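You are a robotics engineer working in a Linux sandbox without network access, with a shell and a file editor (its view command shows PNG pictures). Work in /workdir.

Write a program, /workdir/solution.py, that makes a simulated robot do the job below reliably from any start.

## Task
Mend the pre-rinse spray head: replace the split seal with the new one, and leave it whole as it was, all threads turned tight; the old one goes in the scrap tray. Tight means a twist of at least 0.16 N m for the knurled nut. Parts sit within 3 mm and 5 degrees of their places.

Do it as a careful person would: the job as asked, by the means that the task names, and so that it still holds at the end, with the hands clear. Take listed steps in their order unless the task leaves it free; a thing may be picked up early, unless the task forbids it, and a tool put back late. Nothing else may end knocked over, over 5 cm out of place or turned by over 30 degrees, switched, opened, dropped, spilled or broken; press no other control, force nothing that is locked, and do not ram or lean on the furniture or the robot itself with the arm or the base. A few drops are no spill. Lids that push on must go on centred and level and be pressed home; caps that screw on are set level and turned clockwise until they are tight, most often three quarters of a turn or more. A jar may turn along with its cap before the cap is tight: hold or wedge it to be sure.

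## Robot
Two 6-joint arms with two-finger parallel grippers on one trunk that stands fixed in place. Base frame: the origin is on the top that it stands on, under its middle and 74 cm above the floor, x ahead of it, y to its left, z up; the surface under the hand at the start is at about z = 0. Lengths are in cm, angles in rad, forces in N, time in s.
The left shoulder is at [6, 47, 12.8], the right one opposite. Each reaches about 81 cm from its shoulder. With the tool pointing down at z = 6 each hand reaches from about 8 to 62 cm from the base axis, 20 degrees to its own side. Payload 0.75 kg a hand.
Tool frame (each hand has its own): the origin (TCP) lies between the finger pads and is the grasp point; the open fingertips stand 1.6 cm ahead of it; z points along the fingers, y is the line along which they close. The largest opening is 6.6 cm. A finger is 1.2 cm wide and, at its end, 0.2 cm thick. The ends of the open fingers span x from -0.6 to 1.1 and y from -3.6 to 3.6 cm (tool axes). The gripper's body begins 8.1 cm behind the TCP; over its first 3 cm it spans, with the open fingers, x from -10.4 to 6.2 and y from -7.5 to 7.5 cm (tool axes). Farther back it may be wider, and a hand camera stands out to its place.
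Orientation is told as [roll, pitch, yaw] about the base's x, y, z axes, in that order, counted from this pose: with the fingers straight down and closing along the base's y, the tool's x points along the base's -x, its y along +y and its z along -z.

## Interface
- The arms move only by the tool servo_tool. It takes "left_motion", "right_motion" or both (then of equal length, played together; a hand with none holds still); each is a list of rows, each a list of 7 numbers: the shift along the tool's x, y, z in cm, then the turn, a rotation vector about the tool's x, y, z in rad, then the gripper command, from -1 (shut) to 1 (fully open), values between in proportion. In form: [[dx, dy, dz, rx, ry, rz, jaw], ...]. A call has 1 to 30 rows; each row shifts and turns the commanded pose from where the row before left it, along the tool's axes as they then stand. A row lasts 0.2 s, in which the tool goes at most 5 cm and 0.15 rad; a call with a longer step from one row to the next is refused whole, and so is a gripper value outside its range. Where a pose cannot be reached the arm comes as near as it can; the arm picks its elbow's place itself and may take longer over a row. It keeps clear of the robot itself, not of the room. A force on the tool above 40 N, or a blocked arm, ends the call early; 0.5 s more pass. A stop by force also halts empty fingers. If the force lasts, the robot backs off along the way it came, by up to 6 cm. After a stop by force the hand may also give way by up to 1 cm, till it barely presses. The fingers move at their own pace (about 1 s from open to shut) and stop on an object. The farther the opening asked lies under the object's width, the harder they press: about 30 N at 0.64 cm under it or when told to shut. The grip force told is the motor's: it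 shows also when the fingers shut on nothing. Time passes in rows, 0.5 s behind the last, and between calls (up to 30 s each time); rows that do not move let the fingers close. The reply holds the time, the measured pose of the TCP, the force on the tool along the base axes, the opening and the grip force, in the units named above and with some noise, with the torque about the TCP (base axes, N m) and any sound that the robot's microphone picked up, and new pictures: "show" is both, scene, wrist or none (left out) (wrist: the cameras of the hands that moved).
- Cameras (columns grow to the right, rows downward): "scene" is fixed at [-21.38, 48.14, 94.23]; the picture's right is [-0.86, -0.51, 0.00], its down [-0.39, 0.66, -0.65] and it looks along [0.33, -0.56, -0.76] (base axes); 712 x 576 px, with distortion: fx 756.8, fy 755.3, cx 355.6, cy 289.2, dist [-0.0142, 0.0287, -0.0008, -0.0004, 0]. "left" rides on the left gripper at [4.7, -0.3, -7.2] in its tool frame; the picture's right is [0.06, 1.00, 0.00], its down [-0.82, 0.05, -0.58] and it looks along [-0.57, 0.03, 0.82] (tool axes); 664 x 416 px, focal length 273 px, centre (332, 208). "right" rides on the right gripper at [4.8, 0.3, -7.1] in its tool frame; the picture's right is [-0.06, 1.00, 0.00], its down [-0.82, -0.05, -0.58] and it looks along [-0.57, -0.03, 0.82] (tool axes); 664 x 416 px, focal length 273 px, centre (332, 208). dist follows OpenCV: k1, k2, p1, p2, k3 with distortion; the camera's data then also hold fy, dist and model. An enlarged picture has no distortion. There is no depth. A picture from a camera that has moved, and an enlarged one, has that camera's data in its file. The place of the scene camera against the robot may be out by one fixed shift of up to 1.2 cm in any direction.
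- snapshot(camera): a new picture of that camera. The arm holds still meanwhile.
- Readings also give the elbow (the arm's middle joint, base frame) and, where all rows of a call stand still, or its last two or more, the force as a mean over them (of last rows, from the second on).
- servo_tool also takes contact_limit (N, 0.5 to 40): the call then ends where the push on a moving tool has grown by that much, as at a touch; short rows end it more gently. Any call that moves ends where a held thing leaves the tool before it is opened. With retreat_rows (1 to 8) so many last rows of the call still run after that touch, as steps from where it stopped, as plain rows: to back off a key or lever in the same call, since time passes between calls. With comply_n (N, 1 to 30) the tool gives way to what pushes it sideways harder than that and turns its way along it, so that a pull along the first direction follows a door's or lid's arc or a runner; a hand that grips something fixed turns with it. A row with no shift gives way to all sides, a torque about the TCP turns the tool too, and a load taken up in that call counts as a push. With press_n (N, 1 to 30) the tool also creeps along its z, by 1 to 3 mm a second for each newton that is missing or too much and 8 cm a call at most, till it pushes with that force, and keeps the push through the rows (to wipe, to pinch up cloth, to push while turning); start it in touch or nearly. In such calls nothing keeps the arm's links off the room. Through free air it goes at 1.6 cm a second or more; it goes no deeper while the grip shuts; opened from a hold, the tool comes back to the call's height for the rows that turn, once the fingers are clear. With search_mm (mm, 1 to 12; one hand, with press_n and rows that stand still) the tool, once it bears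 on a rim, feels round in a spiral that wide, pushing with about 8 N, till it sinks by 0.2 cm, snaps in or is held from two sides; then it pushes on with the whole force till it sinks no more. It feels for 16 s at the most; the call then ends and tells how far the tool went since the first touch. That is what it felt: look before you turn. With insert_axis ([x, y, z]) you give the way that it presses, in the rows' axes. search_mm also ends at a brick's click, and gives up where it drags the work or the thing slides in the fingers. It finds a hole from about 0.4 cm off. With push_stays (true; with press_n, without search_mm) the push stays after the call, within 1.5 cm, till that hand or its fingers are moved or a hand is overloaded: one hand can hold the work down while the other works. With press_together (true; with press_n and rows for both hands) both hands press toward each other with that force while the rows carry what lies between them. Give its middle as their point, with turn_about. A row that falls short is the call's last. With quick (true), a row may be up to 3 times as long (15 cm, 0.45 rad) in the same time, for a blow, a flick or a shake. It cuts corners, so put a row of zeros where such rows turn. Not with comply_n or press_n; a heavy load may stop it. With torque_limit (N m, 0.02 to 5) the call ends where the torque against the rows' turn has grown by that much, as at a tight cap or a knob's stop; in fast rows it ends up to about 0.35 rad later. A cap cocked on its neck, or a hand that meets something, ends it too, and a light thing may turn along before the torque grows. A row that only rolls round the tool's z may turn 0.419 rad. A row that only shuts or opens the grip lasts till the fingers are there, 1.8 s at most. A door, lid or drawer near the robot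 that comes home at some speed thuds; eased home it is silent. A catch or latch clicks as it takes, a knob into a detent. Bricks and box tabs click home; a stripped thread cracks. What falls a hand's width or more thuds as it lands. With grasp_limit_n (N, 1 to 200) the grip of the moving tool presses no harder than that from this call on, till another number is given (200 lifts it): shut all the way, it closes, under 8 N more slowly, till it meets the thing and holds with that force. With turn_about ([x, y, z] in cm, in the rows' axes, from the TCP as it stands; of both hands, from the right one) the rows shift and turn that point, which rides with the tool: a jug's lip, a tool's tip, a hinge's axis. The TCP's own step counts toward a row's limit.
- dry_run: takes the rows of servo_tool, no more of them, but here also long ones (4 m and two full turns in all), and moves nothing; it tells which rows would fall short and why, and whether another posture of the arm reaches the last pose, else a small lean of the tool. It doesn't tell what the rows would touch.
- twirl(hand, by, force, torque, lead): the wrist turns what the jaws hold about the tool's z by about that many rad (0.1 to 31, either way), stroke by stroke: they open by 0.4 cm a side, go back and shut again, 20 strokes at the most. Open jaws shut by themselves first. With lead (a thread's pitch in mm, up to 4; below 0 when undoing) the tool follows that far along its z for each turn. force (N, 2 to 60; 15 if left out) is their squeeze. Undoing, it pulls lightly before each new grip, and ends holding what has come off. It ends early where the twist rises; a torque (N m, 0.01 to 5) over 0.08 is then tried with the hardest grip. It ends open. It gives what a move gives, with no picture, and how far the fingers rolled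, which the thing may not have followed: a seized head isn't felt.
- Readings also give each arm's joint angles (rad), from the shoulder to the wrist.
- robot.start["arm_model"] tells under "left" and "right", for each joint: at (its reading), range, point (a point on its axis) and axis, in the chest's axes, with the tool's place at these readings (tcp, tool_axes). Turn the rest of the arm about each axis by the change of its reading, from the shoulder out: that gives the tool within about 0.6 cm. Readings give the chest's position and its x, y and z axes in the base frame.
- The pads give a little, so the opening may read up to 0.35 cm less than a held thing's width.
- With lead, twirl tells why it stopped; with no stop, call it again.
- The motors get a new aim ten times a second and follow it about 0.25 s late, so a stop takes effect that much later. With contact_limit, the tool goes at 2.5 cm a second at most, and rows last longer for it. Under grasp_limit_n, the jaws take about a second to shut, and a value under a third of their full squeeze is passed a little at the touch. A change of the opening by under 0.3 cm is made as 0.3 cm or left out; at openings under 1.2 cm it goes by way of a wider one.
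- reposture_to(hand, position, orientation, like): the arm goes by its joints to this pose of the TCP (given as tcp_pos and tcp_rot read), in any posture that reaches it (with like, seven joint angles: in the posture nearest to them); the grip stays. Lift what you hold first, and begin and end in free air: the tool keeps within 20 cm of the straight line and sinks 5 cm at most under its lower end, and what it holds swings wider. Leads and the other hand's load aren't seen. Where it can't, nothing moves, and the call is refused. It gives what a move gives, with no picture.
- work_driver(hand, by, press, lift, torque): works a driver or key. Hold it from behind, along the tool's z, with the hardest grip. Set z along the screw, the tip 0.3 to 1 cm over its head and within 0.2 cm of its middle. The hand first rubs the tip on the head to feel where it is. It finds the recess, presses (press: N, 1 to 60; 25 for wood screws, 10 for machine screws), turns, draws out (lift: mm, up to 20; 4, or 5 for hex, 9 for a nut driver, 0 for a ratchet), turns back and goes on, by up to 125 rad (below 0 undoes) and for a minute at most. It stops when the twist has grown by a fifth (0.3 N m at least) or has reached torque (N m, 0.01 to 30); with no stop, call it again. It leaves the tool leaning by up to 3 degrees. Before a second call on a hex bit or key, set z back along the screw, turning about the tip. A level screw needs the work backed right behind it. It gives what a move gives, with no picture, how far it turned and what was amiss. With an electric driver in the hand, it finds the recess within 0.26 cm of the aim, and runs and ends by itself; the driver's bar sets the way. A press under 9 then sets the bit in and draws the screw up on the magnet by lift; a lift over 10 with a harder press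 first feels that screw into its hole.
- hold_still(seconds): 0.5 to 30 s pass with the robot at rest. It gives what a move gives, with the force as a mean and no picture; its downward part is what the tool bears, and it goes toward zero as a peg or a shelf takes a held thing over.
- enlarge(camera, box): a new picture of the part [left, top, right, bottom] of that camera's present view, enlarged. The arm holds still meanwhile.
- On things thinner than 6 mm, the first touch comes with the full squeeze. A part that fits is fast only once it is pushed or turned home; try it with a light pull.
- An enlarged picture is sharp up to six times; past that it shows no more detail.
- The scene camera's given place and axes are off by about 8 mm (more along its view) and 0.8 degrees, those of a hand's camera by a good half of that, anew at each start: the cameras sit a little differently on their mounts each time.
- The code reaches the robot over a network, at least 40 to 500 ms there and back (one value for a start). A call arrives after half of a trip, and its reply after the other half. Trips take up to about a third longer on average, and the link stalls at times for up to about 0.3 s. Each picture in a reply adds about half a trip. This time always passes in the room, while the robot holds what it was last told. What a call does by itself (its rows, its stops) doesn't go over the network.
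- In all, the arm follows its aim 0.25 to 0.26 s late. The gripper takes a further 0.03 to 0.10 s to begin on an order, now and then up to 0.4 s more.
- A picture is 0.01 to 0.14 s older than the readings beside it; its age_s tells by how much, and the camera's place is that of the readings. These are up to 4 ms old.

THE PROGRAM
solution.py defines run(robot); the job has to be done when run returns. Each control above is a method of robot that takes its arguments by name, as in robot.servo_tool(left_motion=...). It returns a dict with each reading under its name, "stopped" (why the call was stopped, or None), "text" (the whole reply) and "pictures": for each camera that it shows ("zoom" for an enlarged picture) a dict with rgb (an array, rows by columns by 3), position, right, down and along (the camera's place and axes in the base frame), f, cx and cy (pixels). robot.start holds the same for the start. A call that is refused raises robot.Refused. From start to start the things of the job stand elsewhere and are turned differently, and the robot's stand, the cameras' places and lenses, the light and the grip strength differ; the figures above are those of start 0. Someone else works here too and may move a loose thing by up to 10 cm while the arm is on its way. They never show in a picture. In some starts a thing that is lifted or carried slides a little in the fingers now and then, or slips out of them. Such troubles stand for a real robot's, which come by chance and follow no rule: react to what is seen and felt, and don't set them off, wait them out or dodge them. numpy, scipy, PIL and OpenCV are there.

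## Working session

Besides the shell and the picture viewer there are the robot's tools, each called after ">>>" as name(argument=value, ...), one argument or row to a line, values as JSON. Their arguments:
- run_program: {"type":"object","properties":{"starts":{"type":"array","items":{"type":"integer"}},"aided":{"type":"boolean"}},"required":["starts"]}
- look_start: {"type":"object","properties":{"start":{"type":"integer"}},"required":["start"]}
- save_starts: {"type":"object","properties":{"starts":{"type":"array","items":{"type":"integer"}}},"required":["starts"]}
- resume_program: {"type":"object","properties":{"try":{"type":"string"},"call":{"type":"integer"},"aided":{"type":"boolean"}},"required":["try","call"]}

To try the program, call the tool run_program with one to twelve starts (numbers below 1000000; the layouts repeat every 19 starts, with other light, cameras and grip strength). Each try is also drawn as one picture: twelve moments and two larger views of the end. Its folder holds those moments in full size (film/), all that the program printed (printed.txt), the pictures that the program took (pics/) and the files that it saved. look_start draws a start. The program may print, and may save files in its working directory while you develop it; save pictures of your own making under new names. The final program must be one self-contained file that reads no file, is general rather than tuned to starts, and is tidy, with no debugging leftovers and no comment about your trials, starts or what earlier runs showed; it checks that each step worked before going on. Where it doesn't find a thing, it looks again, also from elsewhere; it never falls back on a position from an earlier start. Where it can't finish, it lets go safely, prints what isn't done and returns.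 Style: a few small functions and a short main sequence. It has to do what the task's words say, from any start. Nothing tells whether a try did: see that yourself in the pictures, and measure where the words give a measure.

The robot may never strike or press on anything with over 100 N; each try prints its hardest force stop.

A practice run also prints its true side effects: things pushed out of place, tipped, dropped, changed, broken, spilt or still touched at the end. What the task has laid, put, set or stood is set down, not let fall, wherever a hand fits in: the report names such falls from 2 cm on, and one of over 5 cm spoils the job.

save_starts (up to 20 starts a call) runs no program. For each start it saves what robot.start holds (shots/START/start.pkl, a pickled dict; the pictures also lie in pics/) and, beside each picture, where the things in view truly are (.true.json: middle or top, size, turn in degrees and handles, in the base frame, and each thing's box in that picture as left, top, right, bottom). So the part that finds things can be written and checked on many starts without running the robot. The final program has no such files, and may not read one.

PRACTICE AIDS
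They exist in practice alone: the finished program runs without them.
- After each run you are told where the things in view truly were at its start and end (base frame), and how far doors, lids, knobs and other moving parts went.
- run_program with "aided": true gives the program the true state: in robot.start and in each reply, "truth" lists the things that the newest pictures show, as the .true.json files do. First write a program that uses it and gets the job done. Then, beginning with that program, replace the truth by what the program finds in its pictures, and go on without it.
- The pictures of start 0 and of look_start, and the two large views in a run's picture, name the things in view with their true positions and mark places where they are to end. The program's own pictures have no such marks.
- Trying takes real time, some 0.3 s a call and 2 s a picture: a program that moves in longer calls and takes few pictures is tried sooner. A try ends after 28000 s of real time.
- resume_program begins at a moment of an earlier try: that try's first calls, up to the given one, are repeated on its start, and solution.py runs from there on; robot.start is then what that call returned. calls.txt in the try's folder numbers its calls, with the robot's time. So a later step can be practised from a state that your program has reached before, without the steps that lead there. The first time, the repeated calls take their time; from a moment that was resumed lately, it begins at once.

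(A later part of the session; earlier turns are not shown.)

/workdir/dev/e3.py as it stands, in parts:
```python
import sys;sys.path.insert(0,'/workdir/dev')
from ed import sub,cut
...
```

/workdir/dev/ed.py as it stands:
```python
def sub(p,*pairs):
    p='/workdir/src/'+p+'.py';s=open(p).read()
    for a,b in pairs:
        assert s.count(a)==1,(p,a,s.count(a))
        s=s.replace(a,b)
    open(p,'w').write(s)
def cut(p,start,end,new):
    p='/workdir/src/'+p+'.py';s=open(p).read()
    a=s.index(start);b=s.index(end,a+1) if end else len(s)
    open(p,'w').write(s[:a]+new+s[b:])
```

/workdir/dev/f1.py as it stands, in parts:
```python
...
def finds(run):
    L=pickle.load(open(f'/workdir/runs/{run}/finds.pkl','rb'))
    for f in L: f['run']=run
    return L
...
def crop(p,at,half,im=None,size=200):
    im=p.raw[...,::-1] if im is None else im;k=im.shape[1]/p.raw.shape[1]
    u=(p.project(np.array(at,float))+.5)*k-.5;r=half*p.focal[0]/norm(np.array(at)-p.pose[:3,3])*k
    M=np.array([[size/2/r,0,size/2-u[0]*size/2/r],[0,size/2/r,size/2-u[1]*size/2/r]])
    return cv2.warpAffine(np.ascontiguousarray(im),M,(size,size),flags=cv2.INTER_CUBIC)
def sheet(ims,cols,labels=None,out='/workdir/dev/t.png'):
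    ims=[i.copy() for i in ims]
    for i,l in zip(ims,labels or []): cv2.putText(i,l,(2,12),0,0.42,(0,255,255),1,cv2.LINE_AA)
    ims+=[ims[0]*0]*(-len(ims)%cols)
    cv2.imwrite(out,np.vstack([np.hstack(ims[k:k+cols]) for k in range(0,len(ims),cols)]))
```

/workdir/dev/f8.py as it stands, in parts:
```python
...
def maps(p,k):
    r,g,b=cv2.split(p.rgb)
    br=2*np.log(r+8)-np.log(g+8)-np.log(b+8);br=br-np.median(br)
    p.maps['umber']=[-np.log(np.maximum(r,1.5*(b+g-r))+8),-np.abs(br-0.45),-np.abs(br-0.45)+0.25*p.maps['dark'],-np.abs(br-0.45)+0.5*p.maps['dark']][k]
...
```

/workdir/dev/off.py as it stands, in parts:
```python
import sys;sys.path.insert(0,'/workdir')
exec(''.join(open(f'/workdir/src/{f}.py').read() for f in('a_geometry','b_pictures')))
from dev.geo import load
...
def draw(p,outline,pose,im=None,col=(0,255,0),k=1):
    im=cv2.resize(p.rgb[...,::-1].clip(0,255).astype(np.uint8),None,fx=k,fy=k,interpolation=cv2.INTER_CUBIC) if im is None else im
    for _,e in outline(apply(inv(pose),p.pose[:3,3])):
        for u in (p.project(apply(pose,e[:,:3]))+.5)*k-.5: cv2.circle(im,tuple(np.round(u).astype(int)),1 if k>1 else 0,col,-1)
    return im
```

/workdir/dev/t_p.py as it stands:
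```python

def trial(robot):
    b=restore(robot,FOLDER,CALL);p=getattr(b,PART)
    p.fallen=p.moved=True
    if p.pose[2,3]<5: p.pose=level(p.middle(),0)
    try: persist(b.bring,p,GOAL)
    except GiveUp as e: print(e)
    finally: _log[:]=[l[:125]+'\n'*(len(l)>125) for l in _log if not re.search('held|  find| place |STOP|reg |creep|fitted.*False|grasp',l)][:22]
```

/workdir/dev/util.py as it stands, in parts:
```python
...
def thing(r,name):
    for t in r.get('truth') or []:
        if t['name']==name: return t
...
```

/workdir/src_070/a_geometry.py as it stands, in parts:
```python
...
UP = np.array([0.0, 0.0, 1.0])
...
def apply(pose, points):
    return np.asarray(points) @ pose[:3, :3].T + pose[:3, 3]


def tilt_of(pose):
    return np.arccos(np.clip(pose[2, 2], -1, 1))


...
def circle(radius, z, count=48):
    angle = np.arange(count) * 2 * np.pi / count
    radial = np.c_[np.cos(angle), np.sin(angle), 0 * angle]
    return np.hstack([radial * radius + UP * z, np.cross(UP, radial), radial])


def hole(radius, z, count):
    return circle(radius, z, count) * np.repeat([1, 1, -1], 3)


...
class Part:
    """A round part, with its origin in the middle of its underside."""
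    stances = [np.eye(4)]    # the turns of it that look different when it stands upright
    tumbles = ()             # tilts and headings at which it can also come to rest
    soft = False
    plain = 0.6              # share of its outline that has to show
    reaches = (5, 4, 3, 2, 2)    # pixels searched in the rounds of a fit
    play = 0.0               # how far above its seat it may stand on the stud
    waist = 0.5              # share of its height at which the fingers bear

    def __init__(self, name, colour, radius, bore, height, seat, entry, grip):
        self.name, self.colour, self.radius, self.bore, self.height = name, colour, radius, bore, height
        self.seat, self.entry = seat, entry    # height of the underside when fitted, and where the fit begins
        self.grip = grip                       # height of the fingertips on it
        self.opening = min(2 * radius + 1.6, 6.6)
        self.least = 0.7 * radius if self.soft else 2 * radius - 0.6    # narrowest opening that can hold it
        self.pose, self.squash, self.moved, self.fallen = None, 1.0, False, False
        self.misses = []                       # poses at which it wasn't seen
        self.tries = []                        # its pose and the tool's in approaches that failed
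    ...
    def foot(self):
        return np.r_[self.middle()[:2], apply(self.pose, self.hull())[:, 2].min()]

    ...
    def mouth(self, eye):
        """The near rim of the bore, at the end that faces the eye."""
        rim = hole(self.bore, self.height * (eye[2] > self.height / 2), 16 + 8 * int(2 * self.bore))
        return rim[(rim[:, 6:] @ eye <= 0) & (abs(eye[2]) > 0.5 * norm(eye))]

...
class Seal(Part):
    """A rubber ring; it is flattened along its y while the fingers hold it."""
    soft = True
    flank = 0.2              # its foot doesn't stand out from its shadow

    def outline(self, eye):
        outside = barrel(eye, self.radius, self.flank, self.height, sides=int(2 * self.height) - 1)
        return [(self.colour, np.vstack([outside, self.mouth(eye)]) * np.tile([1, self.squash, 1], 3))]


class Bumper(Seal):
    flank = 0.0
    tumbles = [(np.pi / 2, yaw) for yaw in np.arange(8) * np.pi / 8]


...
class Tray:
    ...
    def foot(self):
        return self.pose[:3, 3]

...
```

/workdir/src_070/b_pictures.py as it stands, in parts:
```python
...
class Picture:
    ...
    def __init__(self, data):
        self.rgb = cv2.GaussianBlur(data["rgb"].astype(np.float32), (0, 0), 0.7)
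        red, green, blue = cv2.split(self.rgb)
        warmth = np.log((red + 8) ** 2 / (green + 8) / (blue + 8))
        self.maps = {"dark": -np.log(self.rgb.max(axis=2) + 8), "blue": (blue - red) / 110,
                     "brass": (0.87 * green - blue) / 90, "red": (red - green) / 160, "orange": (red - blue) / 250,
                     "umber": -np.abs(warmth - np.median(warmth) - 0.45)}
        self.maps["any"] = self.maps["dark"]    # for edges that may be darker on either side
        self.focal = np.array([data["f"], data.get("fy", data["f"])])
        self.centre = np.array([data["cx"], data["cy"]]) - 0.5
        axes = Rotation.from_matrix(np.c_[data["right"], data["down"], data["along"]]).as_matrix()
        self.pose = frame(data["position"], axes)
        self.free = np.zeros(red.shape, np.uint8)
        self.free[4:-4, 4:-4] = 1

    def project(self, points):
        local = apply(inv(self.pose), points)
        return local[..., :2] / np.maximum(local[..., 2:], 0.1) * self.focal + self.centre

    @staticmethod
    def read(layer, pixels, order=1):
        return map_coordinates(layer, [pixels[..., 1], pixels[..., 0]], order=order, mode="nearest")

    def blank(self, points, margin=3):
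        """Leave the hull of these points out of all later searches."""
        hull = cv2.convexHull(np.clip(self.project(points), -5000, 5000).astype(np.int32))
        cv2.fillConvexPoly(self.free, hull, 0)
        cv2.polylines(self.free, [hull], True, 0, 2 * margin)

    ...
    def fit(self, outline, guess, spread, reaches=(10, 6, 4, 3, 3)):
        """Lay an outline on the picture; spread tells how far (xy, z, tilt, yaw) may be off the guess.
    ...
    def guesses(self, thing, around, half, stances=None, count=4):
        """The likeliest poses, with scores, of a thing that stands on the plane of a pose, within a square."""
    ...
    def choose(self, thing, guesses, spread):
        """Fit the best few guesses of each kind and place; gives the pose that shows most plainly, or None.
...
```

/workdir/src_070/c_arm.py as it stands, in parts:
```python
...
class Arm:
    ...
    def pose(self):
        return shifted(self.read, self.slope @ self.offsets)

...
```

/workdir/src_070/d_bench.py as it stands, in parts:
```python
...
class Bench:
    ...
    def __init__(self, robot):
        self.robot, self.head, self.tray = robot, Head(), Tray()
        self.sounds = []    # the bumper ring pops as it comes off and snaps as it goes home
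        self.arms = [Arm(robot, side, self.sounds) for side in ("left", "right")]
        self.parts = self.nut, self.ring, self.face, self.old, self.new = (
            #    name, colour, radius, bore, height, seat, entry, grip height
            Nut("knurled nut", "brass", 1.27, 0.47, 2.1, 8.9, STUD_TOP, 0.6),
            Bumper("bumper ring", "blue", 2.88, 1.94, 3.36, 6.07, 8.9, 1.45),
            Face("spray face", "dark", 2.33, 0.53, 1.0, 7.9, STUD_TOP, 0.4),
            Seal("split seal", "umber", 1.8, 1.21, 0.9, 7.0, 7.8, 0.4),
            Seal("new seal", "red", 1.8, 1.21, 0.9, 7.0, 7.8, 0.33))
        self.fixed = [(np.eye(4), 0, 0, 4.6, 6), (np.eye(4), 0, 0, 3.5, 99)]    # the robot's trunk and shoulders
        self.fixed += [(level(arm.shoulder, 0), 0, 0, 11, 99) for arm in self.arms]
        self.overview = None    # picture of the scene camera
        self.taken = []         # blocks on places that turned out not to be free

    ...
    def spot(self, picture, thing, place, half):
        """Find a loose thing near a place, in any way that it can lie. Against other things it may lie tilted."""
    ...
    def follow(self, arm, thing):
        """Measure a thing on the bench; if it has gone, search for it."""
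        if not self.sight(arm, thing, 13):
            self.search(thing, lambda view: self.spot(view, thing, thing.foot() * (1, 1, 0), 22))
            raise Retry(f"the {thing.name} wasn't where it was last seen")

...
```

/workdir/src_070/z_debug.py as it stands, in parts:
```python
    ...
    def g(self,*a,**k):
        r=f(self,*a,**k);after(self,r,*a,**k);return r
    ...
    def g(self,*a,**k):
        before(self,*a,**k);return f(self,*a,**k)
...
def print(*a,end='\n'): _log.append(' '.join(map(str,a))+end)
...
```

```bash
cd /workdir && cat dev/off.py | head -30; python3 - <<'E'
import sys;sys.path.insert(0,'/workdir/dev')
from ed import *
sub('a_geometry',
('''    waist = 0.5              # share of its height at which the fingers bear
''','''    waist = 0.5              # share of its height at which the fingers bear
    flare = 0.0              # by how much the bore's radius is greater at the underside
'''),
('''        rim = hole(self.bore, self.height * (eye[2] > self.height / 2), 16 + 8 * int(2 * self.bore))
''','''        radius, z = (self.bore, self.height) if eye[2] > self.height / 2 else (self.bore + self.flare, 0)
        rim = hole(radius, z, 16 + 8 * int(2 * self.bore))
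'''),
('''    flank = 0.2              # its foot doesn't stand out from its shadow
''','''    flank = 0.2              # its foot doesn't stand out from its shadow
    tumbles = [(np.pi / 2, yaw) for yaw in np.arange(8) * np.pi / 8]
'''),
('''    flank = 0.0
    tumbles = [(np.pi / 2, yaw) for yaw in np.arange(8) * np.pi / 8]
''','''    flank, flare = 0.0, 0.46
    tumbles = [(np.pi, 0)] + [(np.pi / 2, yaw) for yaw in np.arange(16) * np.pi / 8]
'''))
E
dev/mk; python3 -m dev.f7 071_start1015 bumper 2>&1 | tail -12 | cut -c1-250
```

```text
import sys;sys.path.insert(0,'/workdir')
exec(''.join(open(f'/workdir/src/{f}.py').read() for f in('a_geometry','b_pictures')))
from dev.geo import load
from dev.tile import tile
from dev.shots import *
np.set_printoptions(precision=2,suppress=True,linewidth=200)
_src=open('/workdir/src/d_bench.py').read();_a=_src.index('self.new = (')+11;_b=_src.index('))\n',_a)+2

nut,ring,face,old,new=eval(_src[_a:_b])
tray=Tray();head=Head()
def draw(p,outline,pose,im=None,col=(0,255,0),k=1):
    im=cv2.resize(p.rgb[...,::-1].clip(0,255).astype(np.uint8),None,fx=k,fy=k,interpolation=cv2.INTER_CUBIC) if im is None else im
    for _,e in outline(apply(inv(pose),p.pose[:3,3])):
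        for u in (p.project(apply(pose,e[:,:3]))+.5)*k-.5: cv2.circle(im,tuple(np.round(u).astype(int)),1 if k>1 else 0,col,-1)
    return im
1314 solution.py
804 bumper ring res True (0.3, 0.08) [(np.float32(0.41), np.float64(0.65), array([ 0., -0., -0.]), 1), (np.float32(0.03), np.float64(0.65), array([ 0.1, -0.1, -0. ]), 3), (np.float32(0.02), np.float64(0.26), array([-0.1, -0. ,  0.1]), 9), (np.float32
811 bumper ring res True (0.3, 0.08) [(np.float32(0.42), np.float64(0.65), array([ 0., -0., -0.]), 4), (np.float32(0.1), np.float64(0.67), array([ 0. , -0.1, -0. ]), 4), (np.float32(0.06), np.float64(0.08), array([ 1. , -0.6,  0.1]), 3), (np.float32(
829 bumper ring res True (0.3, 0.08) [(np.float32(0.47), np.float64(0.7), array([ 0., -0.,  0.]), 10), (np.float32(0.1), np.float64(0.68), array([-0.2, -0. ,  0.1]), 7), (np.float32(0.07), np.float64(0.67), array([-0.1, -0. ,  0.1]), 8), (np.float32(
832 bumper ring res True (0.3, 0.08) [(np.float32(0.38), np.float64(0.68), array([-0., -0.,  0.]), 1), (np.float32(0.08), np.float64(0.35), array([-0.2,  0.2,  0.3]), 11), (np.float32(0.07), np.float64(0.35), array([-0.3, -0.2,  0.3]), 11), (np.float
838 bumper ring res True (0.3, 0.08) [(np.float32(0.36), np.float64(0.68), array([-0., -0.,  0.]), 3), (np.float32(0.07), np.float64(0.29), array([-0.1, -0.1,  0.2]), 12), (np.float32(0.07), np.float64(0.28), array([-0.2, -0. ,  0.2]), 4), (np.float3
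851 bumper ring res True (0.3, 0.08) [(np.float32(0.41), np.float64(0.66), array([-0.1,  0. ,  0. ]), 10), (np.float32(0.08), np.float64(0.21), array([-0.1, -0.3,  0.1]), 15), (np.float32(0.07), np.float64(0.37), array([-0.4, -0.1,  0.4]), 17), (np.f
855 bumper ring res True (0.3, 0.08) [(np.float32(0.42), np.float64(0.66), array([ 0.1,  0. , -0. ]), 1), (np.float32(0.03), np.float64(0.23), array([-0.1,  0. ,  0.1]), 8), (np.float32(0.03), np.float64(0.25), array([-0.2, -0. ,  0.2]), 8), (np.floa
865 bumper ring res True (0.3, 0.08) [(np.float32(0.35), np.float64(0.62), array([-0.1, -0. ,  0. ]), 3), (np.float32(0.06), np.float64(0.25), array([-0.2, -0. ,  0.2]), 8), (np.float32(0.05), np.float64(0.39), array([-0.2,  0.3,  0.4]), 10)] ([27.6,
887 bumper ring res True (0.3, 0.08) [(np.float32(0.46), np.float64(0.69), array([ 0.,  0., -0.]), 10), (np.float32(0.07), np.float64(0.39), array([-0.4, -0.1,  0.4]), 17), (np.float32(0.05), np.float64(0.54), array([ 0. ,  0.1, -0. ]), 8), (np.float
889 bumper ring res True (0.3, 0.08) [(np.float32(0.42), np.float64(0.58), array([ 0. ,  0.1, -0. ]), 2), (np.float32(0.14), np.float64(0.65), array([ 0. ,  0.1, -0. ]), 2), (np.float32(0.04), np.float64(0.09), array([ 0.9, -0.4,  0.3]), 1), (np.floa
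904 bumper ring res True (0.3, 0.08) [(np.float32(0.4), np.float64(0.59), array([ 0. ,  0.1, -0. ]), 1), (np.float32(0.12), np.float64(0.64), array([ 0. ,  0.1, -0. ]), 1), (np.float32(0.08), np.float64(0.06), array([ 0.8, -0.4,  0.1]), 2), (np.float
920 bumper ring res True (0.3, 0.08) [(np.float32(0.46), np.float64(0.66), array([-0.2, -0. ,  0.2]), 7), (np.float32(0.12), np.float64(0.67), array([-0.1, -0. ,  0.1]), 8), (np.float32(0.08), np.float64(0.46), array([-0. , -0.1,  0. ]), 9), (np.floa
```

```bash
cd /workdir && cat > dev/f12.py <<'E'
from dev.f1 import *
from multiprocessing import Pool
from collections import Counter
names=sys.argv[1].split(',');runs=[os.path.basename(r) for pat in sys.argv[2:] for r in sorted(glob.glob(f'/workdir/runs/{pat}*')) if os.path.exists(r+'/finds.pkl')]
def one(run):
    out=[]
    cv2.setNumThreads(1)
    for f in finds(run):
        around,half,rests=f['args']
        if any(n in f['name'] for n in names) and rests and f['raw'] is not None and around[2,3]<5 and half<30:
            try:p=pic(f)
            except KeyError: continue
            t=things[f['name']];t.squash=1
            G=p.guesses(t,around,half,t.rests);sp=(f['spread'] or [(0.3,0.015)])[0]
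            q=p.choose(t,G,lambda g:sp if sp[1]>.1 else (0.3,0.015) if g[2,2]>0.9 else (0.05,0.03))
            tr=f['truth'][0] if f['truth'] else None
            tl=lambda q:None if q is None else int(round(np.degrees(tilt_of(q))/45)*45)
            d=None if q is None or f['result'] is None else round(float(norm(apply(q,UP*t.height/2)-apply(f['result'],UP*t.height/2))),1)
            out.append((run,f['n'],f['name'],tl(f['result']),tl(q),None if tr is None else int(round((tr.get('tilt') or 0)/45)*45),d))
    return out
with Pool(8) as P: R=sum(P.map(one,runs),[])
for k,v in sorted(Counter((r[2],str(r[5]),str(r[3]),str(r[4])) for r in R).items()): print('name/true/old/new',k,v)
print([(r[0],r[1],r[3],r[4],r[6]) for r in R if r[3]!=r[4] and r[5]!=r[4] or (r[6] or 0)>0.3][:40])
E
nproc; time python3 -m dev.f12 bumper,seal 068 071 065 064
```

```text
2
name/true/old/new ('bumper ring', '0', '0', '0') 62
name/true/old/new ('bumper ring', '0', '135', '0') 1
name/true/old/new ('bumper ring', '0', '45', '0') 1
name/true/old/new ('bumper ring', '0', '90', '0') 8
name/true/old/new ('bumper ring', '0', '90', '180') 1
name/true/old/new ('bumper ring', '0', 'None', '0') 53
name/true/old/new ('bumper ring', '0', 'None', 'None') 2
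name/true/old/new ('bumper ring', '180', '0', '180') 28
name/true/old/new ('bumper ring', 'None', '0', '0') 92
name/true/old/new ('new seal', '0', '0', '0') 82
name/true/old/new ('new seal', '0', 'None', 'None') 1
name/true/old/new ('new seal', '135', '0', '0') 1
name/true/old/new ('new seal', '135', '45', '90') 2
name/true/old/new ('new seal', '180', '0', '0') 13
name/true/old/new ('new seal', '180', 'None', '90') 1
name/true/old/new ('new seal', '180', 'None', 'None') 3
name/true/old/new ('new seal', '90', '0', '0') 4
name/true/old/new ('new seal', '90', '0', '90') 4
name/true/old/new ('new seal', '90', '45', '90') 4
name/true/old/new ('new seal', '90', 'None', '0') 1
name/true/old/new ('new seal', '90', 'None', '90') 42
name/true/old/new ('new seal', '90', 'None', 'None') 31
name/true/old/new ('new seal', 'None', '0', '0') 84
name/true/old/new ('split seal', '0', '0', '0') 74
name/true/old/new ('split seal', '0', '0', '90') 1
name/true/old/new ('split seal', '0', 'None', '90') 1
name/true/old/new ('split seal', '0', 'None', 'None') 2
name/true/old/new ('split seal', '180', '0', '0') 12
name/true/old/new ('split seal', 'None', '0', '0') 75
name/true/old/new ('split seal', 'None', 'None', 'None') 1
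[('068_start1001', 467, 0, 90, 11.6), ('068_start1003', 209, 90, 0, 0.7), ('068_start1003', 214, 90, 0, 0.4), ('068_start1003', 224, 45, 0, 0.5), ('068_start1003', 244, 135, 0, 0.6), ('068_start1003', 262, 90, 0, 2.0), ('068_start1003', 285, 90, 0, 1.9), ('068_start1003', 308, 90, 0, 1.9), ('068_start1003', 329, 90, 0, 1.9), ('068_start1003', 352, 90, 0, 0.6), ('068_start1003', 375, 90, 0, 16.2), ('068_start1008', 361, None, 90, None), ('071_start1012', 439, 0, 90, 1.6), ('071_start1012', 491, 0, 90, 1.7), ('071_start1012', 497, 0, 90, 1.2), ('071_start1012', 507, 0, 90, 0.6), ('071_start1012', 516, 45, 90, 0.9), ('071_start1012', 523, 45, 90, 1.1), ('071_start1012', 526, 45, 90, 0.6), ('071_start1012', 597, None, 0, None), ('071_start1012', 707, 45, 90, 13.2), ('071_start1014', 389, None, 90, None), ('071_start1018', 375, 45, 90, 1.0), ('071_start1018', 378, 45, 90, 0.4), ('071_start1020', 558, 90, 180, 1.8), ('071_start1021', 218, 0, 180, 0.6)]
real	2m12.200s
user	4m10.565s
sys	0m2.217s
```

```bash
cd /workdir && cat > /tmp/v.py <<'E'
from dev.f1 import *
ims=[];lab=[]
for run,n in [('068_start1001',467),('068_start1008',361),('071_start1014',389),('071_start1012',439),('071_start1012',597),('071_start1020',558)]:
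  for f in finds(run):
    if f['n']==n and f['args'][2]:
        around,half,rests=f['args'];p=pic(f);t=things[f['name']];t.squash=1
        G=p.guesses(t,around,half,t.rests);sp=(f['spread'] or [(0.3,0.015)])[0]
        q=p.choose(t,G,lambda g:sp if sp[1]>.1 else (0.3,0.015) if g[2,2]>0.9 else (0.05,0.03))
        print(run,n,f['name'],q[:3,3],f['truth'] and f['truth'][0]['centre'],f['truth'] and f['truth'][0].get('tilt'),p.fit(t.outline,q,(0.5,.05,.03,.2),(2,))[1])
        c=apply(q,UP*t.height/2);R=t.radius*3
        ims+=[crop(p,c,R,draw(p,t.outline,q,k=3),size=300)];lab+=[f"{f['n']} {f['name']}"];break
sheet(ims,3,lab)
E
PYTHONPATH=. python3 /tmp/v.py
```

```text
Traceback (most recent call last):
  File "/tmp/v.py", line 1, in <module>
    from dev.f1 import *
  File "/workdir/dev/f1.py", line 1, in <module>
    from dev.off import *
  File "/workdir/dev/off.py", line 2, in <module>
    exec(''.join(open(f'/workdir/src/{f}.py').read() for f in('a_geometry','b_pictures')))
    ~~~~^^^^^^^^^^^^^^^^^^^^^^^^^^^^^^^^^^^^^^^^^^^^^^^^^^^^^^^^^^^^^^^^^^^^^^^^^^^^^^^^^^
  File "<string>", line 12, in <module>
ModuleNotFoundError: No module named 'cv2'
```

View /workdir/dev/t.png

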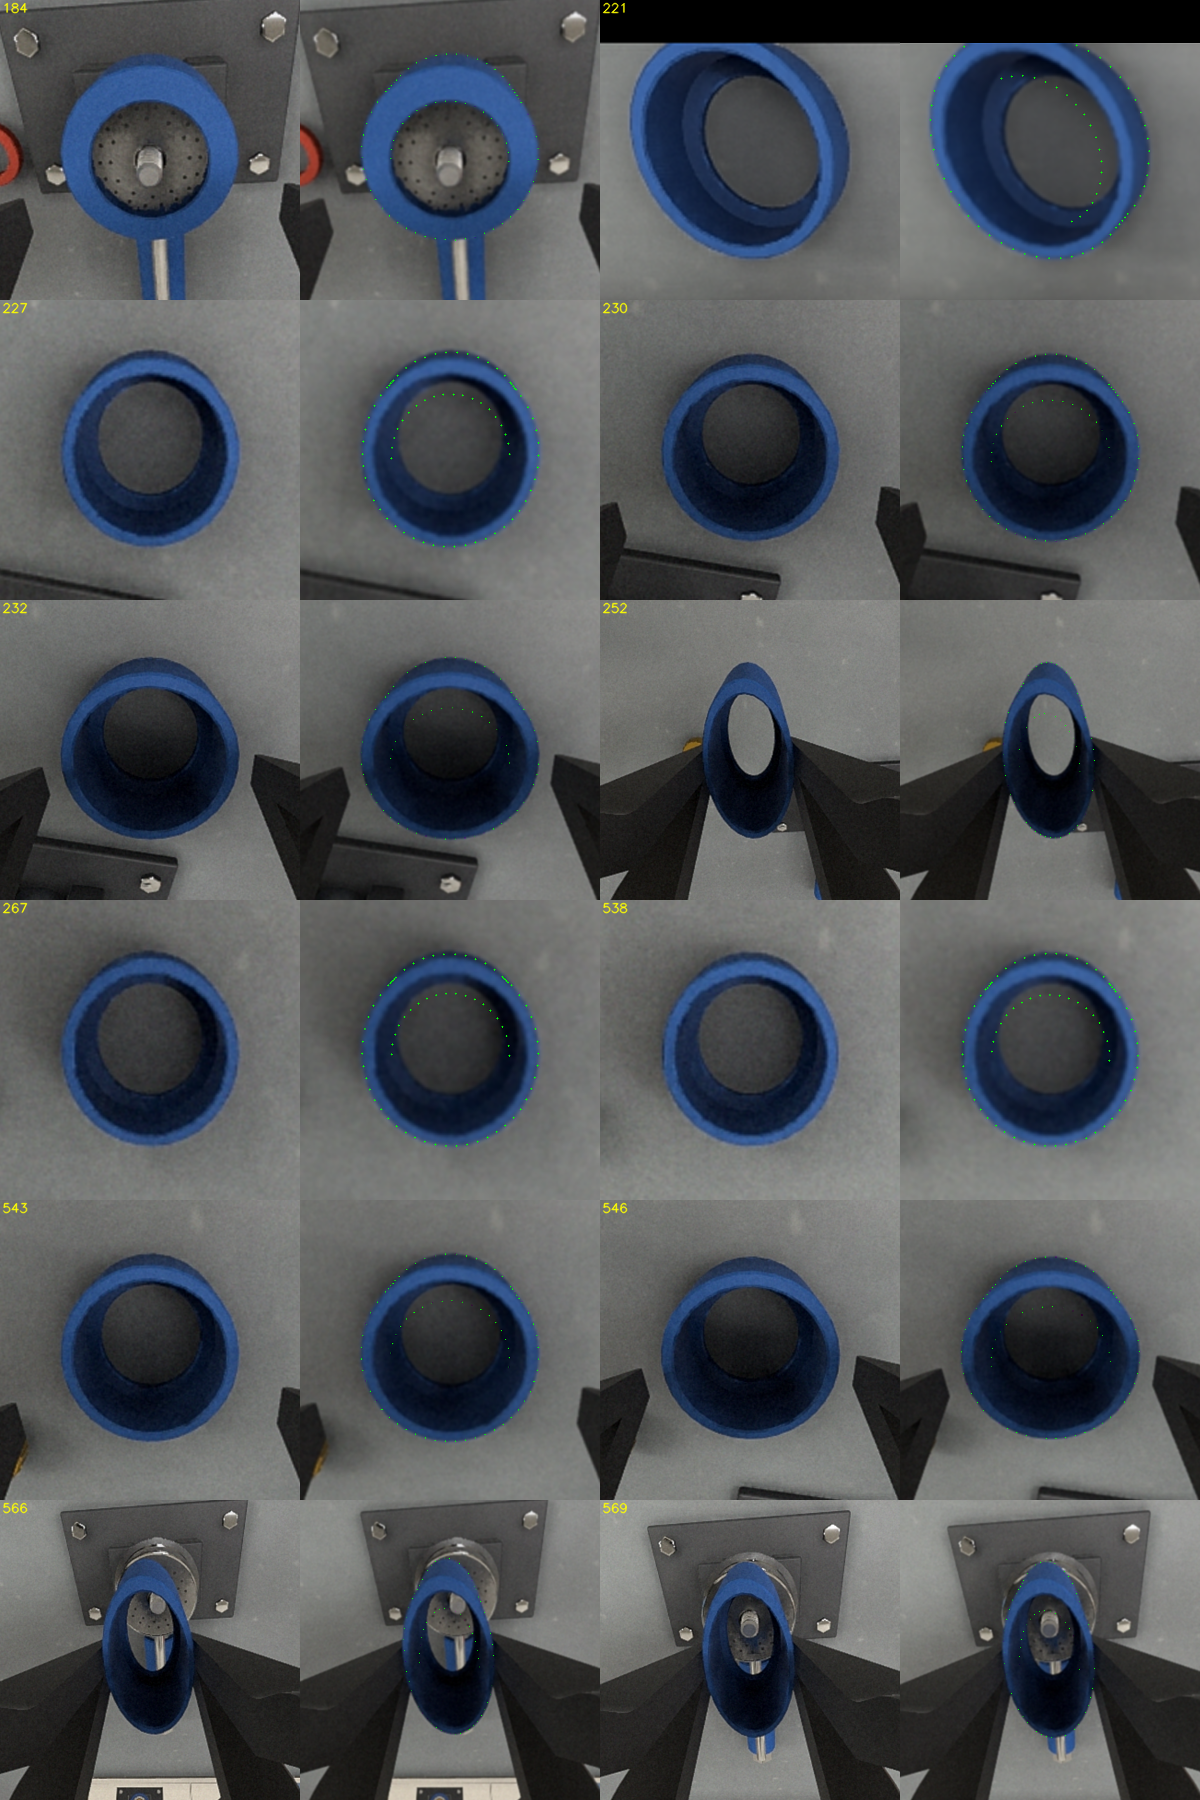

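```bash
cd /workdir && python3 - < /tmp/v.py
```

```text
068_start1001 467 split seal [23.98  1.18  1.8 ] [13.7, -2.8, 0.5] 0 0.8571428571428571
068_start1008 361 split seal [17.64  6.69  1.8 ] [6.6, 23.0, 0.9] 0 0.9166666666666666
071_start1014 389 new seal [  5.59 -23.15   1.8 ] [7.2, -24.3, 0.5] 180 0.6770833333333333
071_start1012 439 new seal [ 11.77 -29.61   1.8 ] [13.3, -29.6, 1.7] 90 1.0
071_start1012 597 new seal [ 10.48 -30.02   0.  ] [12.6, -30.0, 1.7] 90 1.0
071_start1020 558 bumper ring [ 34.86 -26.16   3.56] [33.7, -26.0, 1.7] 0 0.8717948717948718
```

View /workdir/dev/t.png

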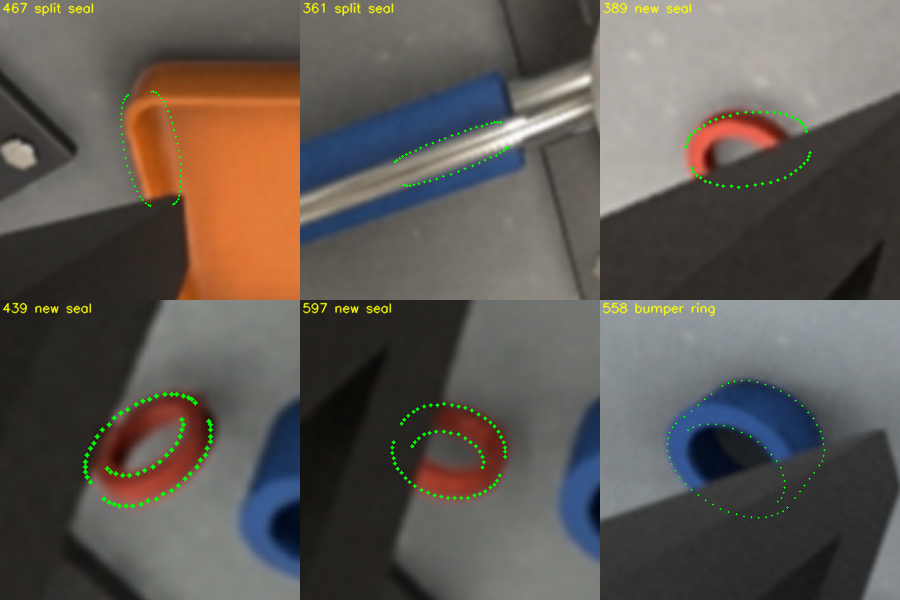

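```bash
cd /workdir && python3 - <<'E'
import sys;sys.path.insert(0,'/workdir/dev')
from ed import *
sub('a_geometry',
('''class Bumper(Seal):
''','''class Worn(Seal):
    tumbles = ()             # on edge, too many things would pass for a ring of its dull colour


class Bumper(Seal):
'''))
sub('d_bench',('Seal("split seal"','Worn("split seal"'))
E
grep -vE "^   (reg|creep|held|grasp)|^     " runs/071_start1022/log.txt | cut -c1-150 | tail -48; python3 -m dev.f7 071_start1022 nut 2>&1 | cut -c1-60 | tail -30 | awk '{print $1,$5}' | tr '\n' ' '
```

```text
   fitted knurled nut False 0.0 [ 0.14  0.13  5.01 -0.75 -0.75 -0.26]
   sight knurled nut False 0.36 [17.42 -6.85  0.  ] tilt 0.0 -0.0 z 16.1  true [37.4, -34.6, 1.3] tilt 90
Again, since the knurled nut wasn't where it was last seen.
  find right knurled nut [218 371s]
   sight knurled nut False 0.5 [ 12.45 -18.7    0.33] tilt 56.7 -70.0 z 16.0  true [37.4, -34.6, 1.3] tilt 90
Again, since the knurled nut wasn't where it was last seen.
  find right knurled nut [232 405s]
   sight knurled nut True 0.63 [ 11.28 -16.76   0.73] tilt 111.6 0.0 z 16.2  true [37.4, -34.6, 1.3] tilt 90
  pick right knurled nut [235 411s]
   sight knurled nut True 0.86 [ 12.21 -17.99   2.93] tilt 17.0 24.0 z 8.9  true [37.4, -34.6, 1.3] tilt 90
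   sight knurled nut True 0.86 [ 12.56 -18.22   3.03] tilt 3.7 -0.0 z 8.5  true [37.4, -34.6, 1.3] tilt 90
Again, since the fingers shut to 0.0 cm, not on the knurled nut.
  find right knurled nut [264 446s]
   sight knurled nut True 0.65 [ 11.19 -17.86   3.81] tilt 177.0 -0.0 z 16.0  true [37.4, -34.6, 1.3] tilt 90
  pick right knurled nut [268 452s]
   sight knurled nut False 0.17 [ 11.19 -17.86   3.81] tilt 177.0 -0.0 z 11.1  true [37.4, -34.6, 1.3] tilt 90
Again, since the knurled nut is no longer under the hand.
  find right knurled nut [272 458s]
   sight knurled nut False 0.23 [ 11.19 -17.86   0.  ] tilt 0.0 -0.0 z 16.0  true [37.4, -34.6, 1.3] tilt 90
Again, since the knurled nut wasn't where it was last seen.
  find right knurled nut [288 490s]
   sight knurled nut False 0.56 [ 12.36 -18.67   0.48] tilt 32.8 -180.0 z 16.0  true [37.4, -34.6, 1.3] tilt 90
Again, since the knurled nut wasn't where it was last seen.
  find right knurled nut [303 523s]
   sight knurled nut True 0.69 [ 10.56 -16.69   0.76] tilt 59.7 -161.0 z 16.1  true [37.4, -34.6, 1.3] tilt 90
  pick right knurled nut [306 530s]
   sight knurled nut True 0.68 [  9.84 -18.37   1.55] tilt 85.0 -1.0 z 9.1  true [37.4, -34.6, 1.3] tilt 90
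   sight knurled nut True 0.72 [  9.43 -18.77   1.69] tilt 87.6 -167.0 z 6.3  true [37.4, -34.6, 1.3] tilt 90
Again, since the fingers shut to 0.0 cm, not on the knurled nut.
  find right knurled nut [331 560s]
   sight knurled nut False 0.38 [  9.43 -18.77   0.  ] tilt 0.0 -0.0 z 16.4  true [37.4, -34.6, 1.3] tilt 90
Again, since the knurled nut wasn't where it was last seen.
  find right knurled nut [345 591s]
   sight knurled nut False 0.5 [ 12.1  -18.61   0.43] tilt 40.7 140.0 z 16.2  true [37.4, -34.6, 1.3] tilt 90
Again, since the knurled nut may be at a place that was ruled out.
  find right knurled nut [425 758s]
   sight knurled nut True 0.79 [ 10.13 -17.15   0.87] tilt 57.9 -143.0 z 16.1  true [37.4, -34.6, 1.3] tilt 90
  pick right knurled nut [429 765s]
   sight knurled nut True 0.65 [ 10.05 -18.34   0.91] tilt 68.5 144.0 z 9.4  true [37.4, -34.6, 1.3] tilt 90
   sight knurled nut True 0.76 [  9.58 -18.86   1.54] tilt 85.7 -163.0 z 6.1  true [37.4, -34.6, 1.3] tilt 90
Again, since the fingers shut to 0.0 cm, not on the knurled nut.
  find right knurled nut [454 795s]
   sight knurled nut True 0.65 [ 12.04 -18.3    4.07] tilt 170.8 0.0 z 16.5  true [37.4, -34.6, 1.3] tilt 90
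  pick right knurled nut [457 801s]
   sight knurled nut True 0.86 [ 12.53 -18.2    3.88] tilt 4.3 -0.0 z 11.6  true [37.4, -34.6, 1.3] tilt 90
   sight knurled nut True 0.86 [ 12.67 -18.18   4.02] tilt 178.7 0.0 z 8.7  true [37.4, -34.6, 1.3] tilt 90
Again, since the fingers shut to 0.0 cm, not on the knurled nut.
Stopped, since the same step went amiss again and again. Not done: take off the knurled nut, take off the bumper ring, take off the spray face, scrap 
352 False 355 False 358 False 360 False 363 False 367 False 370 False 373 False 375 False 379 False 382 False 386 False 392 False 394 False 397 False 400 False 403 False 406 False 410 False 413 False 416 False 418 False 421 False 424 False 429 True 435 True 438 True 457 True 461 True 464 True 
```

```bash
cd /workdir && grep survey runs/071_start1022/log.txt; python3 -m dev.f7 071_start1022 nut 235 241 244 429 461 >/dev/null; python3 - <<'E'
from dev.f1 import *
im=cv2.imread('/workdir/dev/t.png');cv2.imwrite('/workdir/dev/t.png',cv2.resize(im,None,fx=.6,fy=.6,interpolation=cv2.INTER_AREA))
for f in finds('071_start1022'):
    if 'nut' in f['name'] and f['args'][1]>10:
        p=pic(f);u=p.project(np.array([37.4,-34.6,1.3]))
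        ok=0<u[0]<664 and 0<u[1]<416
        if ok and p.free[int(u[1]),int(u[0])]: print(f['n'],u.round(),f['args'][0][:3,3].round(),f['args'][1],f['result'] is not None,end='; ')
E
```

```text
survey [21 35s] [17.3 -7. ] 0.8 tray [23.75  9.49] seal [ 12.3  -18.13]
169 [408. 296.] [17. -7.  0.] 22 False; 175 [341. 342.] [17. -7.  0.] 22 False; 182 [69. 66.] [17. -7.  0.] 22 False; 186 [349. 287.] [17. -7.  0.] 22 False; 196 [285. 342.] [17. -7.  0.] 22 False; 204 [258. 248.] [17. -7.  0.] 22 False; 225 [70. 65.] [ 12. -19.   0.] 22 False; 228 [410. 299.] [ 12. -19.   0.] 22 False; 230 [263. 242.] [ 12. -19.   0.] 22 False; 235 [382. 189.] [ 12. -19.  -0.] 13 True; 268 [275. 314.] [ 13. -18.   0.] 13 True; 279 [73. 68.] [ 11. -18.   0.] 22 False; 283 [414. 302.] [ 11. -18.   0.] 22 False; 286 [266. 250.] [ 11. -18.   0.] 22 False; 294 [72. 66.] [ 12. -19.   0.] 22 False; 298 [415. 303.] [ 12. -19.   0.] 22 False; 301 [266. 250.] [ 12. -19.   0.] 22 False; 306 [360. 187.] [ 12. -19.   0.] 13 True; 336 [77. 65.] [  9. -19.   0.] 22 False; 340 [409. 295.] [  9. -19.   0.] 22 False; 343 [266. 250.] [  9. -19.   0.] 22 False; 348 [358. 182.] [ 12. -19.   0.] 13 False; 352 [70. 66.] [ 12. -19.   0.] 22 False; 355 [412. 302.] [ 12. -19.   0.] 22 False; 358 [268. 250.] [ 12. -19.   0.] 22 False; 373 [346. 289.] [ 12. -19.   0.] 22 False; 375 [387. 197.] [ 12. -19.   0.] 22 False; 382 [110. 185.] [ 12. -19.   0.] 22 False; 392 [345. 346.] [ 12. -19.   0.] 22 False; 394 [289. 337.] [ 12. -19.   0.] 22 False; 410 [317. 390.] [ 12. -19.   0.] 22 False; 413 [263. 375.] [ 12. -19.   0.] 22 False; 429 [317. 189.] [ 12. -19.   0.] 13 True; 
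```

View /workdir/dev/t.png

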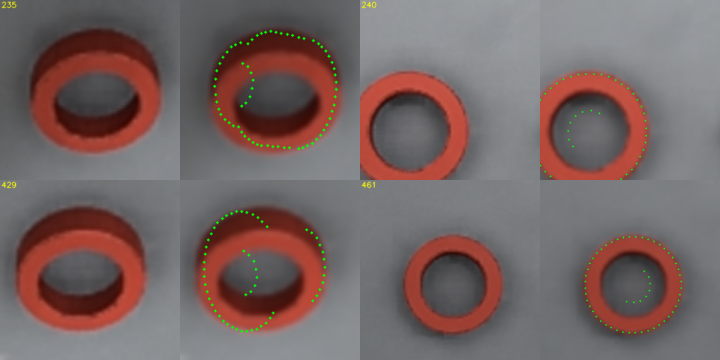

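```bash
cd /workdir && python3 - <<'E'
import sys;sys.path.insert(0,'/workdir/dev')
from ed import *
sub('b_pictures',
('''        self.maps = {"dark": -np.log(self.rgb.max(axis=2) + 8), "blue": (blue - red) / 110,
                     "brass": (0.87 * green - blue) / 90, "red": (red - green) / 160, "orange": (red - blue) / 250,
                     "umber": -np.abs(warmth - np.median(warmth) - 0.45)}
''','''        self.maps = {"dark": -np.log(self.rgb.max(axis=2) + 8), "blue": (blue - red) / 110,
                     "red": (red - green) / 160, "orange": (red - blue) / 250,
                     "brass": (np.minimum(0.87 * green, 1.87 * green - 0.5 * red) - blue) / 90,
                     "umber": -np.abs(warmth - np.median(warmth) - 0.45)}
'''),
('''    @staticmethod
    def read(''','''    def gaze(self):
        """The point of the bench in the middle of the picture."""
        return self.pose[:3, 3] - self.pose[:3, 2] * self.pose[2, 3] / self.pose[2, 2]

    @staticmethod
    def read('''))
sub('d_bench',('self.spot(view, thing, thing.foot() * (1, 1, 0), 22)','self.spot(view, thing, view.gaze(), 22)'))
E
cat > dev/f13.py <<'E'
from dev.f1 import *
from multiprocessing import Pool
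from collections import Counter
runs=[os.path.basename(r) for pat in sys.argv[1:] for r in sorted(glob.glob(f'/workdir/runs/{pat}*')) if os.path.exists(r+'/finds.pkl')]
def one(run):
    out=[];cv2.setNumThreads(1)
    for i,f in enumerate(finds(run)):
        around,half,rests=f['args']
        if 'nut' in f['name'] and f['raw'] is not None and f['result'] is not None and (rests or i%6==0):
            try:p=pic(f)
            except KeyError: continue
            t=nut;sp=(f['spread'] or [(0.3,0.015)])[0]
            q,m=p.fit(t.outline,f['result'],(0.5,*sp,0.2),(3,2,2))
            r,g,b=cv2.split(p.rgb);p.maps['brass']=(0.87*g-b)/90
            q0,m0=p.fit(t.outline,f['result'],(0.5,*sp,0.2),(3,2,2))
            out.append((run,f['n'],round(float(m0),2),round(float(m),2),round(float(norm(q[:3,3]-q0[:3,3])),2)))
    return out
with Pool(2) as P: R=sum(P.map(one,runs),[])
print(len(R),[r for r in R if r[3]<r[2]-0.05 or r[4]>0.05])
E
time python3 -m dev.f13 068 071 065 066 067 069 070
```

```text
396 [('068_start1000', 469, 0.66, 0.62, 0.09), ('068_start1000', 636, 0.6, 0.58, 0.06), ('071_start1016', 178, 0.54, 0.59, 0.24), ('071_start1016', 224, 0.34, 0.37, 0.08), ('071_start1016', 267, 0.54, 0.63, 0.6), ('071_start1016', 270, 0.73, 0.61, 0.94), ('071_start1016', 278, 0.58, 0.44, 0.22), ('071_start1016', 282, 0.72, 0.56, 0.62), ('071_start1016', 287, 0.52, 0.59, 0.67), ('071_start1016', 296, 0.62, 0.63, 0.24), ('071_start1016', 300, 0.76, 0.62, 0.12), ('071_start1016', 307, 0.86, 0.58, 0.91), ('071_start1016', 344, 0.94, 0.75, 0.36), ('071_start1016', 347, 0.75, 0.62, 0.24), ('071_start1016', 351, 0.86, 0.86, 0.41), ('071_start1016', 354, 0.86, 0.86, 0.3), ('071_start1022', 218, 0.8, 0.0, 0.19), ('071_start1022', 232, 0.7, 0.43, 0.25), ('071_start1022', 235, 0.69, 0.0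, 1.2), ('071_start1022', 240, 0.86, 0.0, 0.16), ('071_start1022', 246, 0.86, 0.0, 0.08), ('071_start1022', 268, 0.65, 0.46, 0.12), ('071_start1022', 288, 0.7, 0.0, 0.31), ('071_start1022', 303, 0.69, 0.0, 0.14), ('071_start1022', 306, 0.52, 0.0, 0.48), ('071_start1022', 311, 0.72, 0.0, 0.02), ('071_start1022', 316, 0.76, 0.0, 0.05), ('071_start1022', 345, 0.69, 0.0, 0.15), ('071_start1022', 429, 0.5, 0.0, 0.41), ('071_start1022', 435, 0.65, 0.0, 0.05), ('071_start1022', 438, 0.75, 0.0, 0.1), ('071_start1022', 457, 0.88, 0.46, 0.85), ('071_start1022', 461, 0.86, 0.0, 0.13), ('071_start1022', 464, 0.63, 0.46, 1.41), ('065_start154', 52, 0.88, 0.83, 0.06), ('065_start156', 196, 0.97, 0.91, 0.0), ('065_start156', 198, 0.9, 0.84, 0.02), ('065_start156', 261, 0.99, 0.93, 0.01), ('066_start156', 254, 0.93, 0.84, 0.01)]
real	0m7.409s
user	0m13.203s
sys	0m0.454s
```

```bash
cd /workdir && python3 - <<'E'
from dev.f1 import *
from collections import defaultdict
D=defaultdict(list)
for r in sorted(glob.glob('/workdir/runs/0[67][14538]*')):
    run=os.path.basename(r)
    if not os.path.exists(r+'/finds.pkl'): continue
    seen=set()
    for f in finds(run):
        if f['result'] is not None and f['raw'] is not None and f['name'] in('knurled nut','new seal') and f['name'] not in seen:
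            try:p=pic(f)
            except KeyError: continue
            seen.add(f['name']);t=things[f['name']]
            if f['args'][1]>30: seen.discard(f['name']);continue
            pts=apply(f['result'],circle((t.radius+t.bore)/2,t.height,24)[:,:3]);u=p.project(pts)
            c=np.array([p.read(l,u) for l in cv2.split(p.rgb)]).T;c=np.median(c,0)
            D[f['name']].append((*c,(c[1]-c[2])/(c[0]-c[2])))
for k,v in D.items(): print(k,len(v));print(np.percentile(v,[0,10,50,90,100],axis=0).round(2))
E
python3 -m dev.f7 071_start1016 nut 270 307 351 >/dev/null; python3 -c "
import cv2;im=cv2.imread('/workdir/dev/t.png');cv2.imwrite('/workdir/dev/t.png',cv2.resize(im,None,fx=.5,fy=.5,interpolation=cv2.INTER_AREA))"
```

```text
knurled nut 60
[[ 91.38  70.5   20.25   0.61]
 [109.29  83.06  24.04   0.65]
 [134.28 100.89  30.67   0.69]
 [167.29 128.28  41.88   0.72]
 [198.87 149.58  51.84   0.75]]
new seal 53
[[136.01  52.66  38.62   0.12]
 [173.59  67.47  50.34   0.13]
 [201.77  81.36  61.47   0.14]
 [238.22  95.38  73.3    0.15]
 [253.74 103.19  79.73   0.17]]
```

View /workdir/dev/t.png

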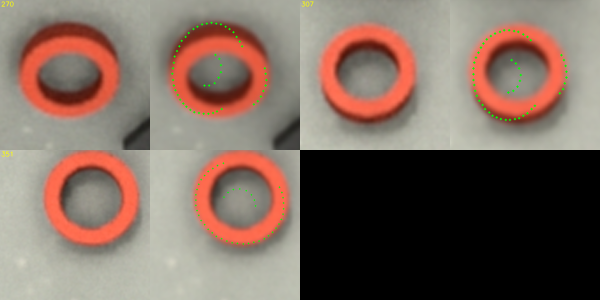

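```bash
cd /workdir && python3 - <<'E'
import sys;sys.path.insert(0,'/workdir/dev')
from ed import *
sub('b_pictures',
('''                     "red": (red - green) / 160, "orange": (red - blue) / 250,
                     "brass": (np.minimum(0.87 * green, 1.87 * green - 0.5 * red) - blue) / 90,
                     "umber": -np.abs(warmth - np.median(warmth) - 0.45)}
''','''                     "brass": (1.07 * green - 0.2 * red - blue) / 80, "red": (red - green) / 160,
                     "orange": (red - blue) / 250, "umber": -np.abs(warmth - np.median(warmth) - 0.45)}
'''))
E
sed -i 's/i%6==0/i%2==0/' dev/f13.py; python3 -m dev.f13 068 071 065 066 067 069 070 064 063
```

```text
1345 [('068_start1000', 259, 0.61, 0.61, 0.09), ('068_start1000', 339, 0.49, 0.51, 0.06), ('068_start1000', 469, 0.66, 0.51, 0.2), ('068_start1000', 563, 0.63, 0.49, 0.04), ('068_start1000', 636, 0.6, 0.57, 0.06), ('068_start1001', 109, 0.9, 0.9, 0.06), ('068_start1007', 207, 0.7, 0.7, 0.07), ('068_start1007', 261, 0.79, 0.69, 0.02), ('068_start1009', 149, 0.6, 0.66, 0.08), ('068_start1009', 779, 0.96, 0.96, 0.06), ('068_start1011', 57, 0.85, 0.83, 0.07), ('068_start1011', 100, 0.88, 0.82, 0.1), ('068_start1011', 784, 0.94, 0.9, 0.06), ('071_start1016', 178, 0.54, 0.31, 0.43), ('071_start1016', 224, 0.34, 0.26, 0.34), ('071_start1016', 267, 0.54, 0.0, 0.55), ('071_start1016', 270, 0.73, 0.0, 1.66), ('071_start1016', 278, 0.58, 0.0, 0.41), ('071_start1016', 282, 0.72, 0.0, 1.1), ('071_start1016', 287, 0.52, 0.0, 1.75), ('071_start1016', 296, 0.62, 0.0, 0.57), ('071_start1016', 300, 0.76, 0.0, 0.84), ('071_start1016', 307, 0.86, 0.0, 1.72), ('071_start1016', 344, 0.94, 0.0, 0.34), ('071_start1016', 347, 0.75, 0.0, 1.68), ('071_start1016', 351, 0.86, 0.0, 0.63), ('071_start1016', 354, 0.86, 0.0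, 0.17), ('071_start1018', 128, 0.96, 0.96, 0.06), ('071_start1018', 763, 0.96, 0.96, 0.06), ('071_start1022', 218, 0.8, 0.0, 0.19), ('071_start1022', 232, 0.7, 0.43, 0.25), ('071_start1022', 235, 0.69, 0.0, 1.2), ('071_start1022', 240, 0.86, 0.0, 0.16), ('071_start1022', 246, 0.86, 0.0, 0.08), ('071_start1022', 268, 0.65, 0.46, 0.12), ('071_start1022', 288, 0.7, 0.0, 0.31), ('071_start1022', 303, 0.69, 0.0, 0.14), ('071_start1022', 306, 0.52, 0.0, 0.48), ('071_start1022', 311, 0.72, 0.0, 0.02), ('071_start1022', 316, 0.76, 0.0, 0.05), ('071_start1022', 345, 0.69, 0.0, 0.15), ('071_start1022', 429, 0.5, 0.0, 0.41), ('071_start1022', 435, 0.65, 0.0, 0.05), ('071_start1022', 438, 0.75, 0.0, 0.1), ('071_start1022', 457, 0.88, 0.46, 0.85), ('071_start1022', 461, 0.86, 0.0, 0.13), ('071_start1022', 464, 0.63, 0.46, 1.41), ('065_start148', 679, 0.76, 0.8, 0.08), ('065_start150', 60, 0.91, 0.94, 0.08), ('065_start156', 186, 0.64, 0.64, 0.08), ('064_start137', 691, 0.89, 0.86, 0.09), ('064_start137', 715, 0.85, 0.85, 0.06), ('064_start138', 116, 0.98, 0.96, 0.07), ('064_start143', 84, 0.87, 0.85, 0.08), ('063_start127', 757, 0.96, 0.96, 0.07), ('063_start128', 583, 0.9, 0.9, 0.06), ('063_start130', 613, 1.0, 0.92, 0.03), ('063_start134', 675, 0.82, 0.84, 0.07), ('063_start135', 714, 0.9, 0.83, 0.04)]
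```

```bash
cd /workdir && for r in 071_start1015 071_start1021 068_start1006; do echo $r; grep -A40 "INJECT bumper" runs/$r/log.txt | grep -m2 -E "find|INJECT"; done; grep -A20 "INJECT new" runs/071_start1012/log.txt | grep -E "find|INJECT" | head -5;  grep -A20 "INJECT knur" runs/071_start1022/log.txt | grep -E "find|INJECT" | head -3; grep -m1 -n "" runs/071_start1015/calls.txt
```

```text
071_start1015
   INJECT bumper ring [211 265s] [29.71 -7.93 15.8 ]
  find left bumper ring [218 277s]
071_start1021
   INJECT bumper ring [212 289s] [22.35  3.21 15.77]
  find left bumper ring [214 293s]
068_start1006
   INJECT bumper ring [201 259s] [ 23.03 -13.88  15.93]
  find right bumper ring [203 264s]
   INJECT new seal [384 522s] [ 11.41 -27.61   4.3 ]
  find right new seal [387 527s]
  find right new seal [441 621s]
  find right new seal [493 714s]
  find right new seal [503 731s]
   INJECT knurled nut [147 228s] [17.64 -7.03 13.28]
  find right knurled nut [150 234s]
  find right knurled nut [218 371s]
1:1 3.2 s servo_tool
```

```bash
cd /workdir && sed -i 's/\]\[:22\]/][:34]/' dev/t_p.py && dev/tp 071_start1015 218 ring None
```

```text
1330 solution.py
```

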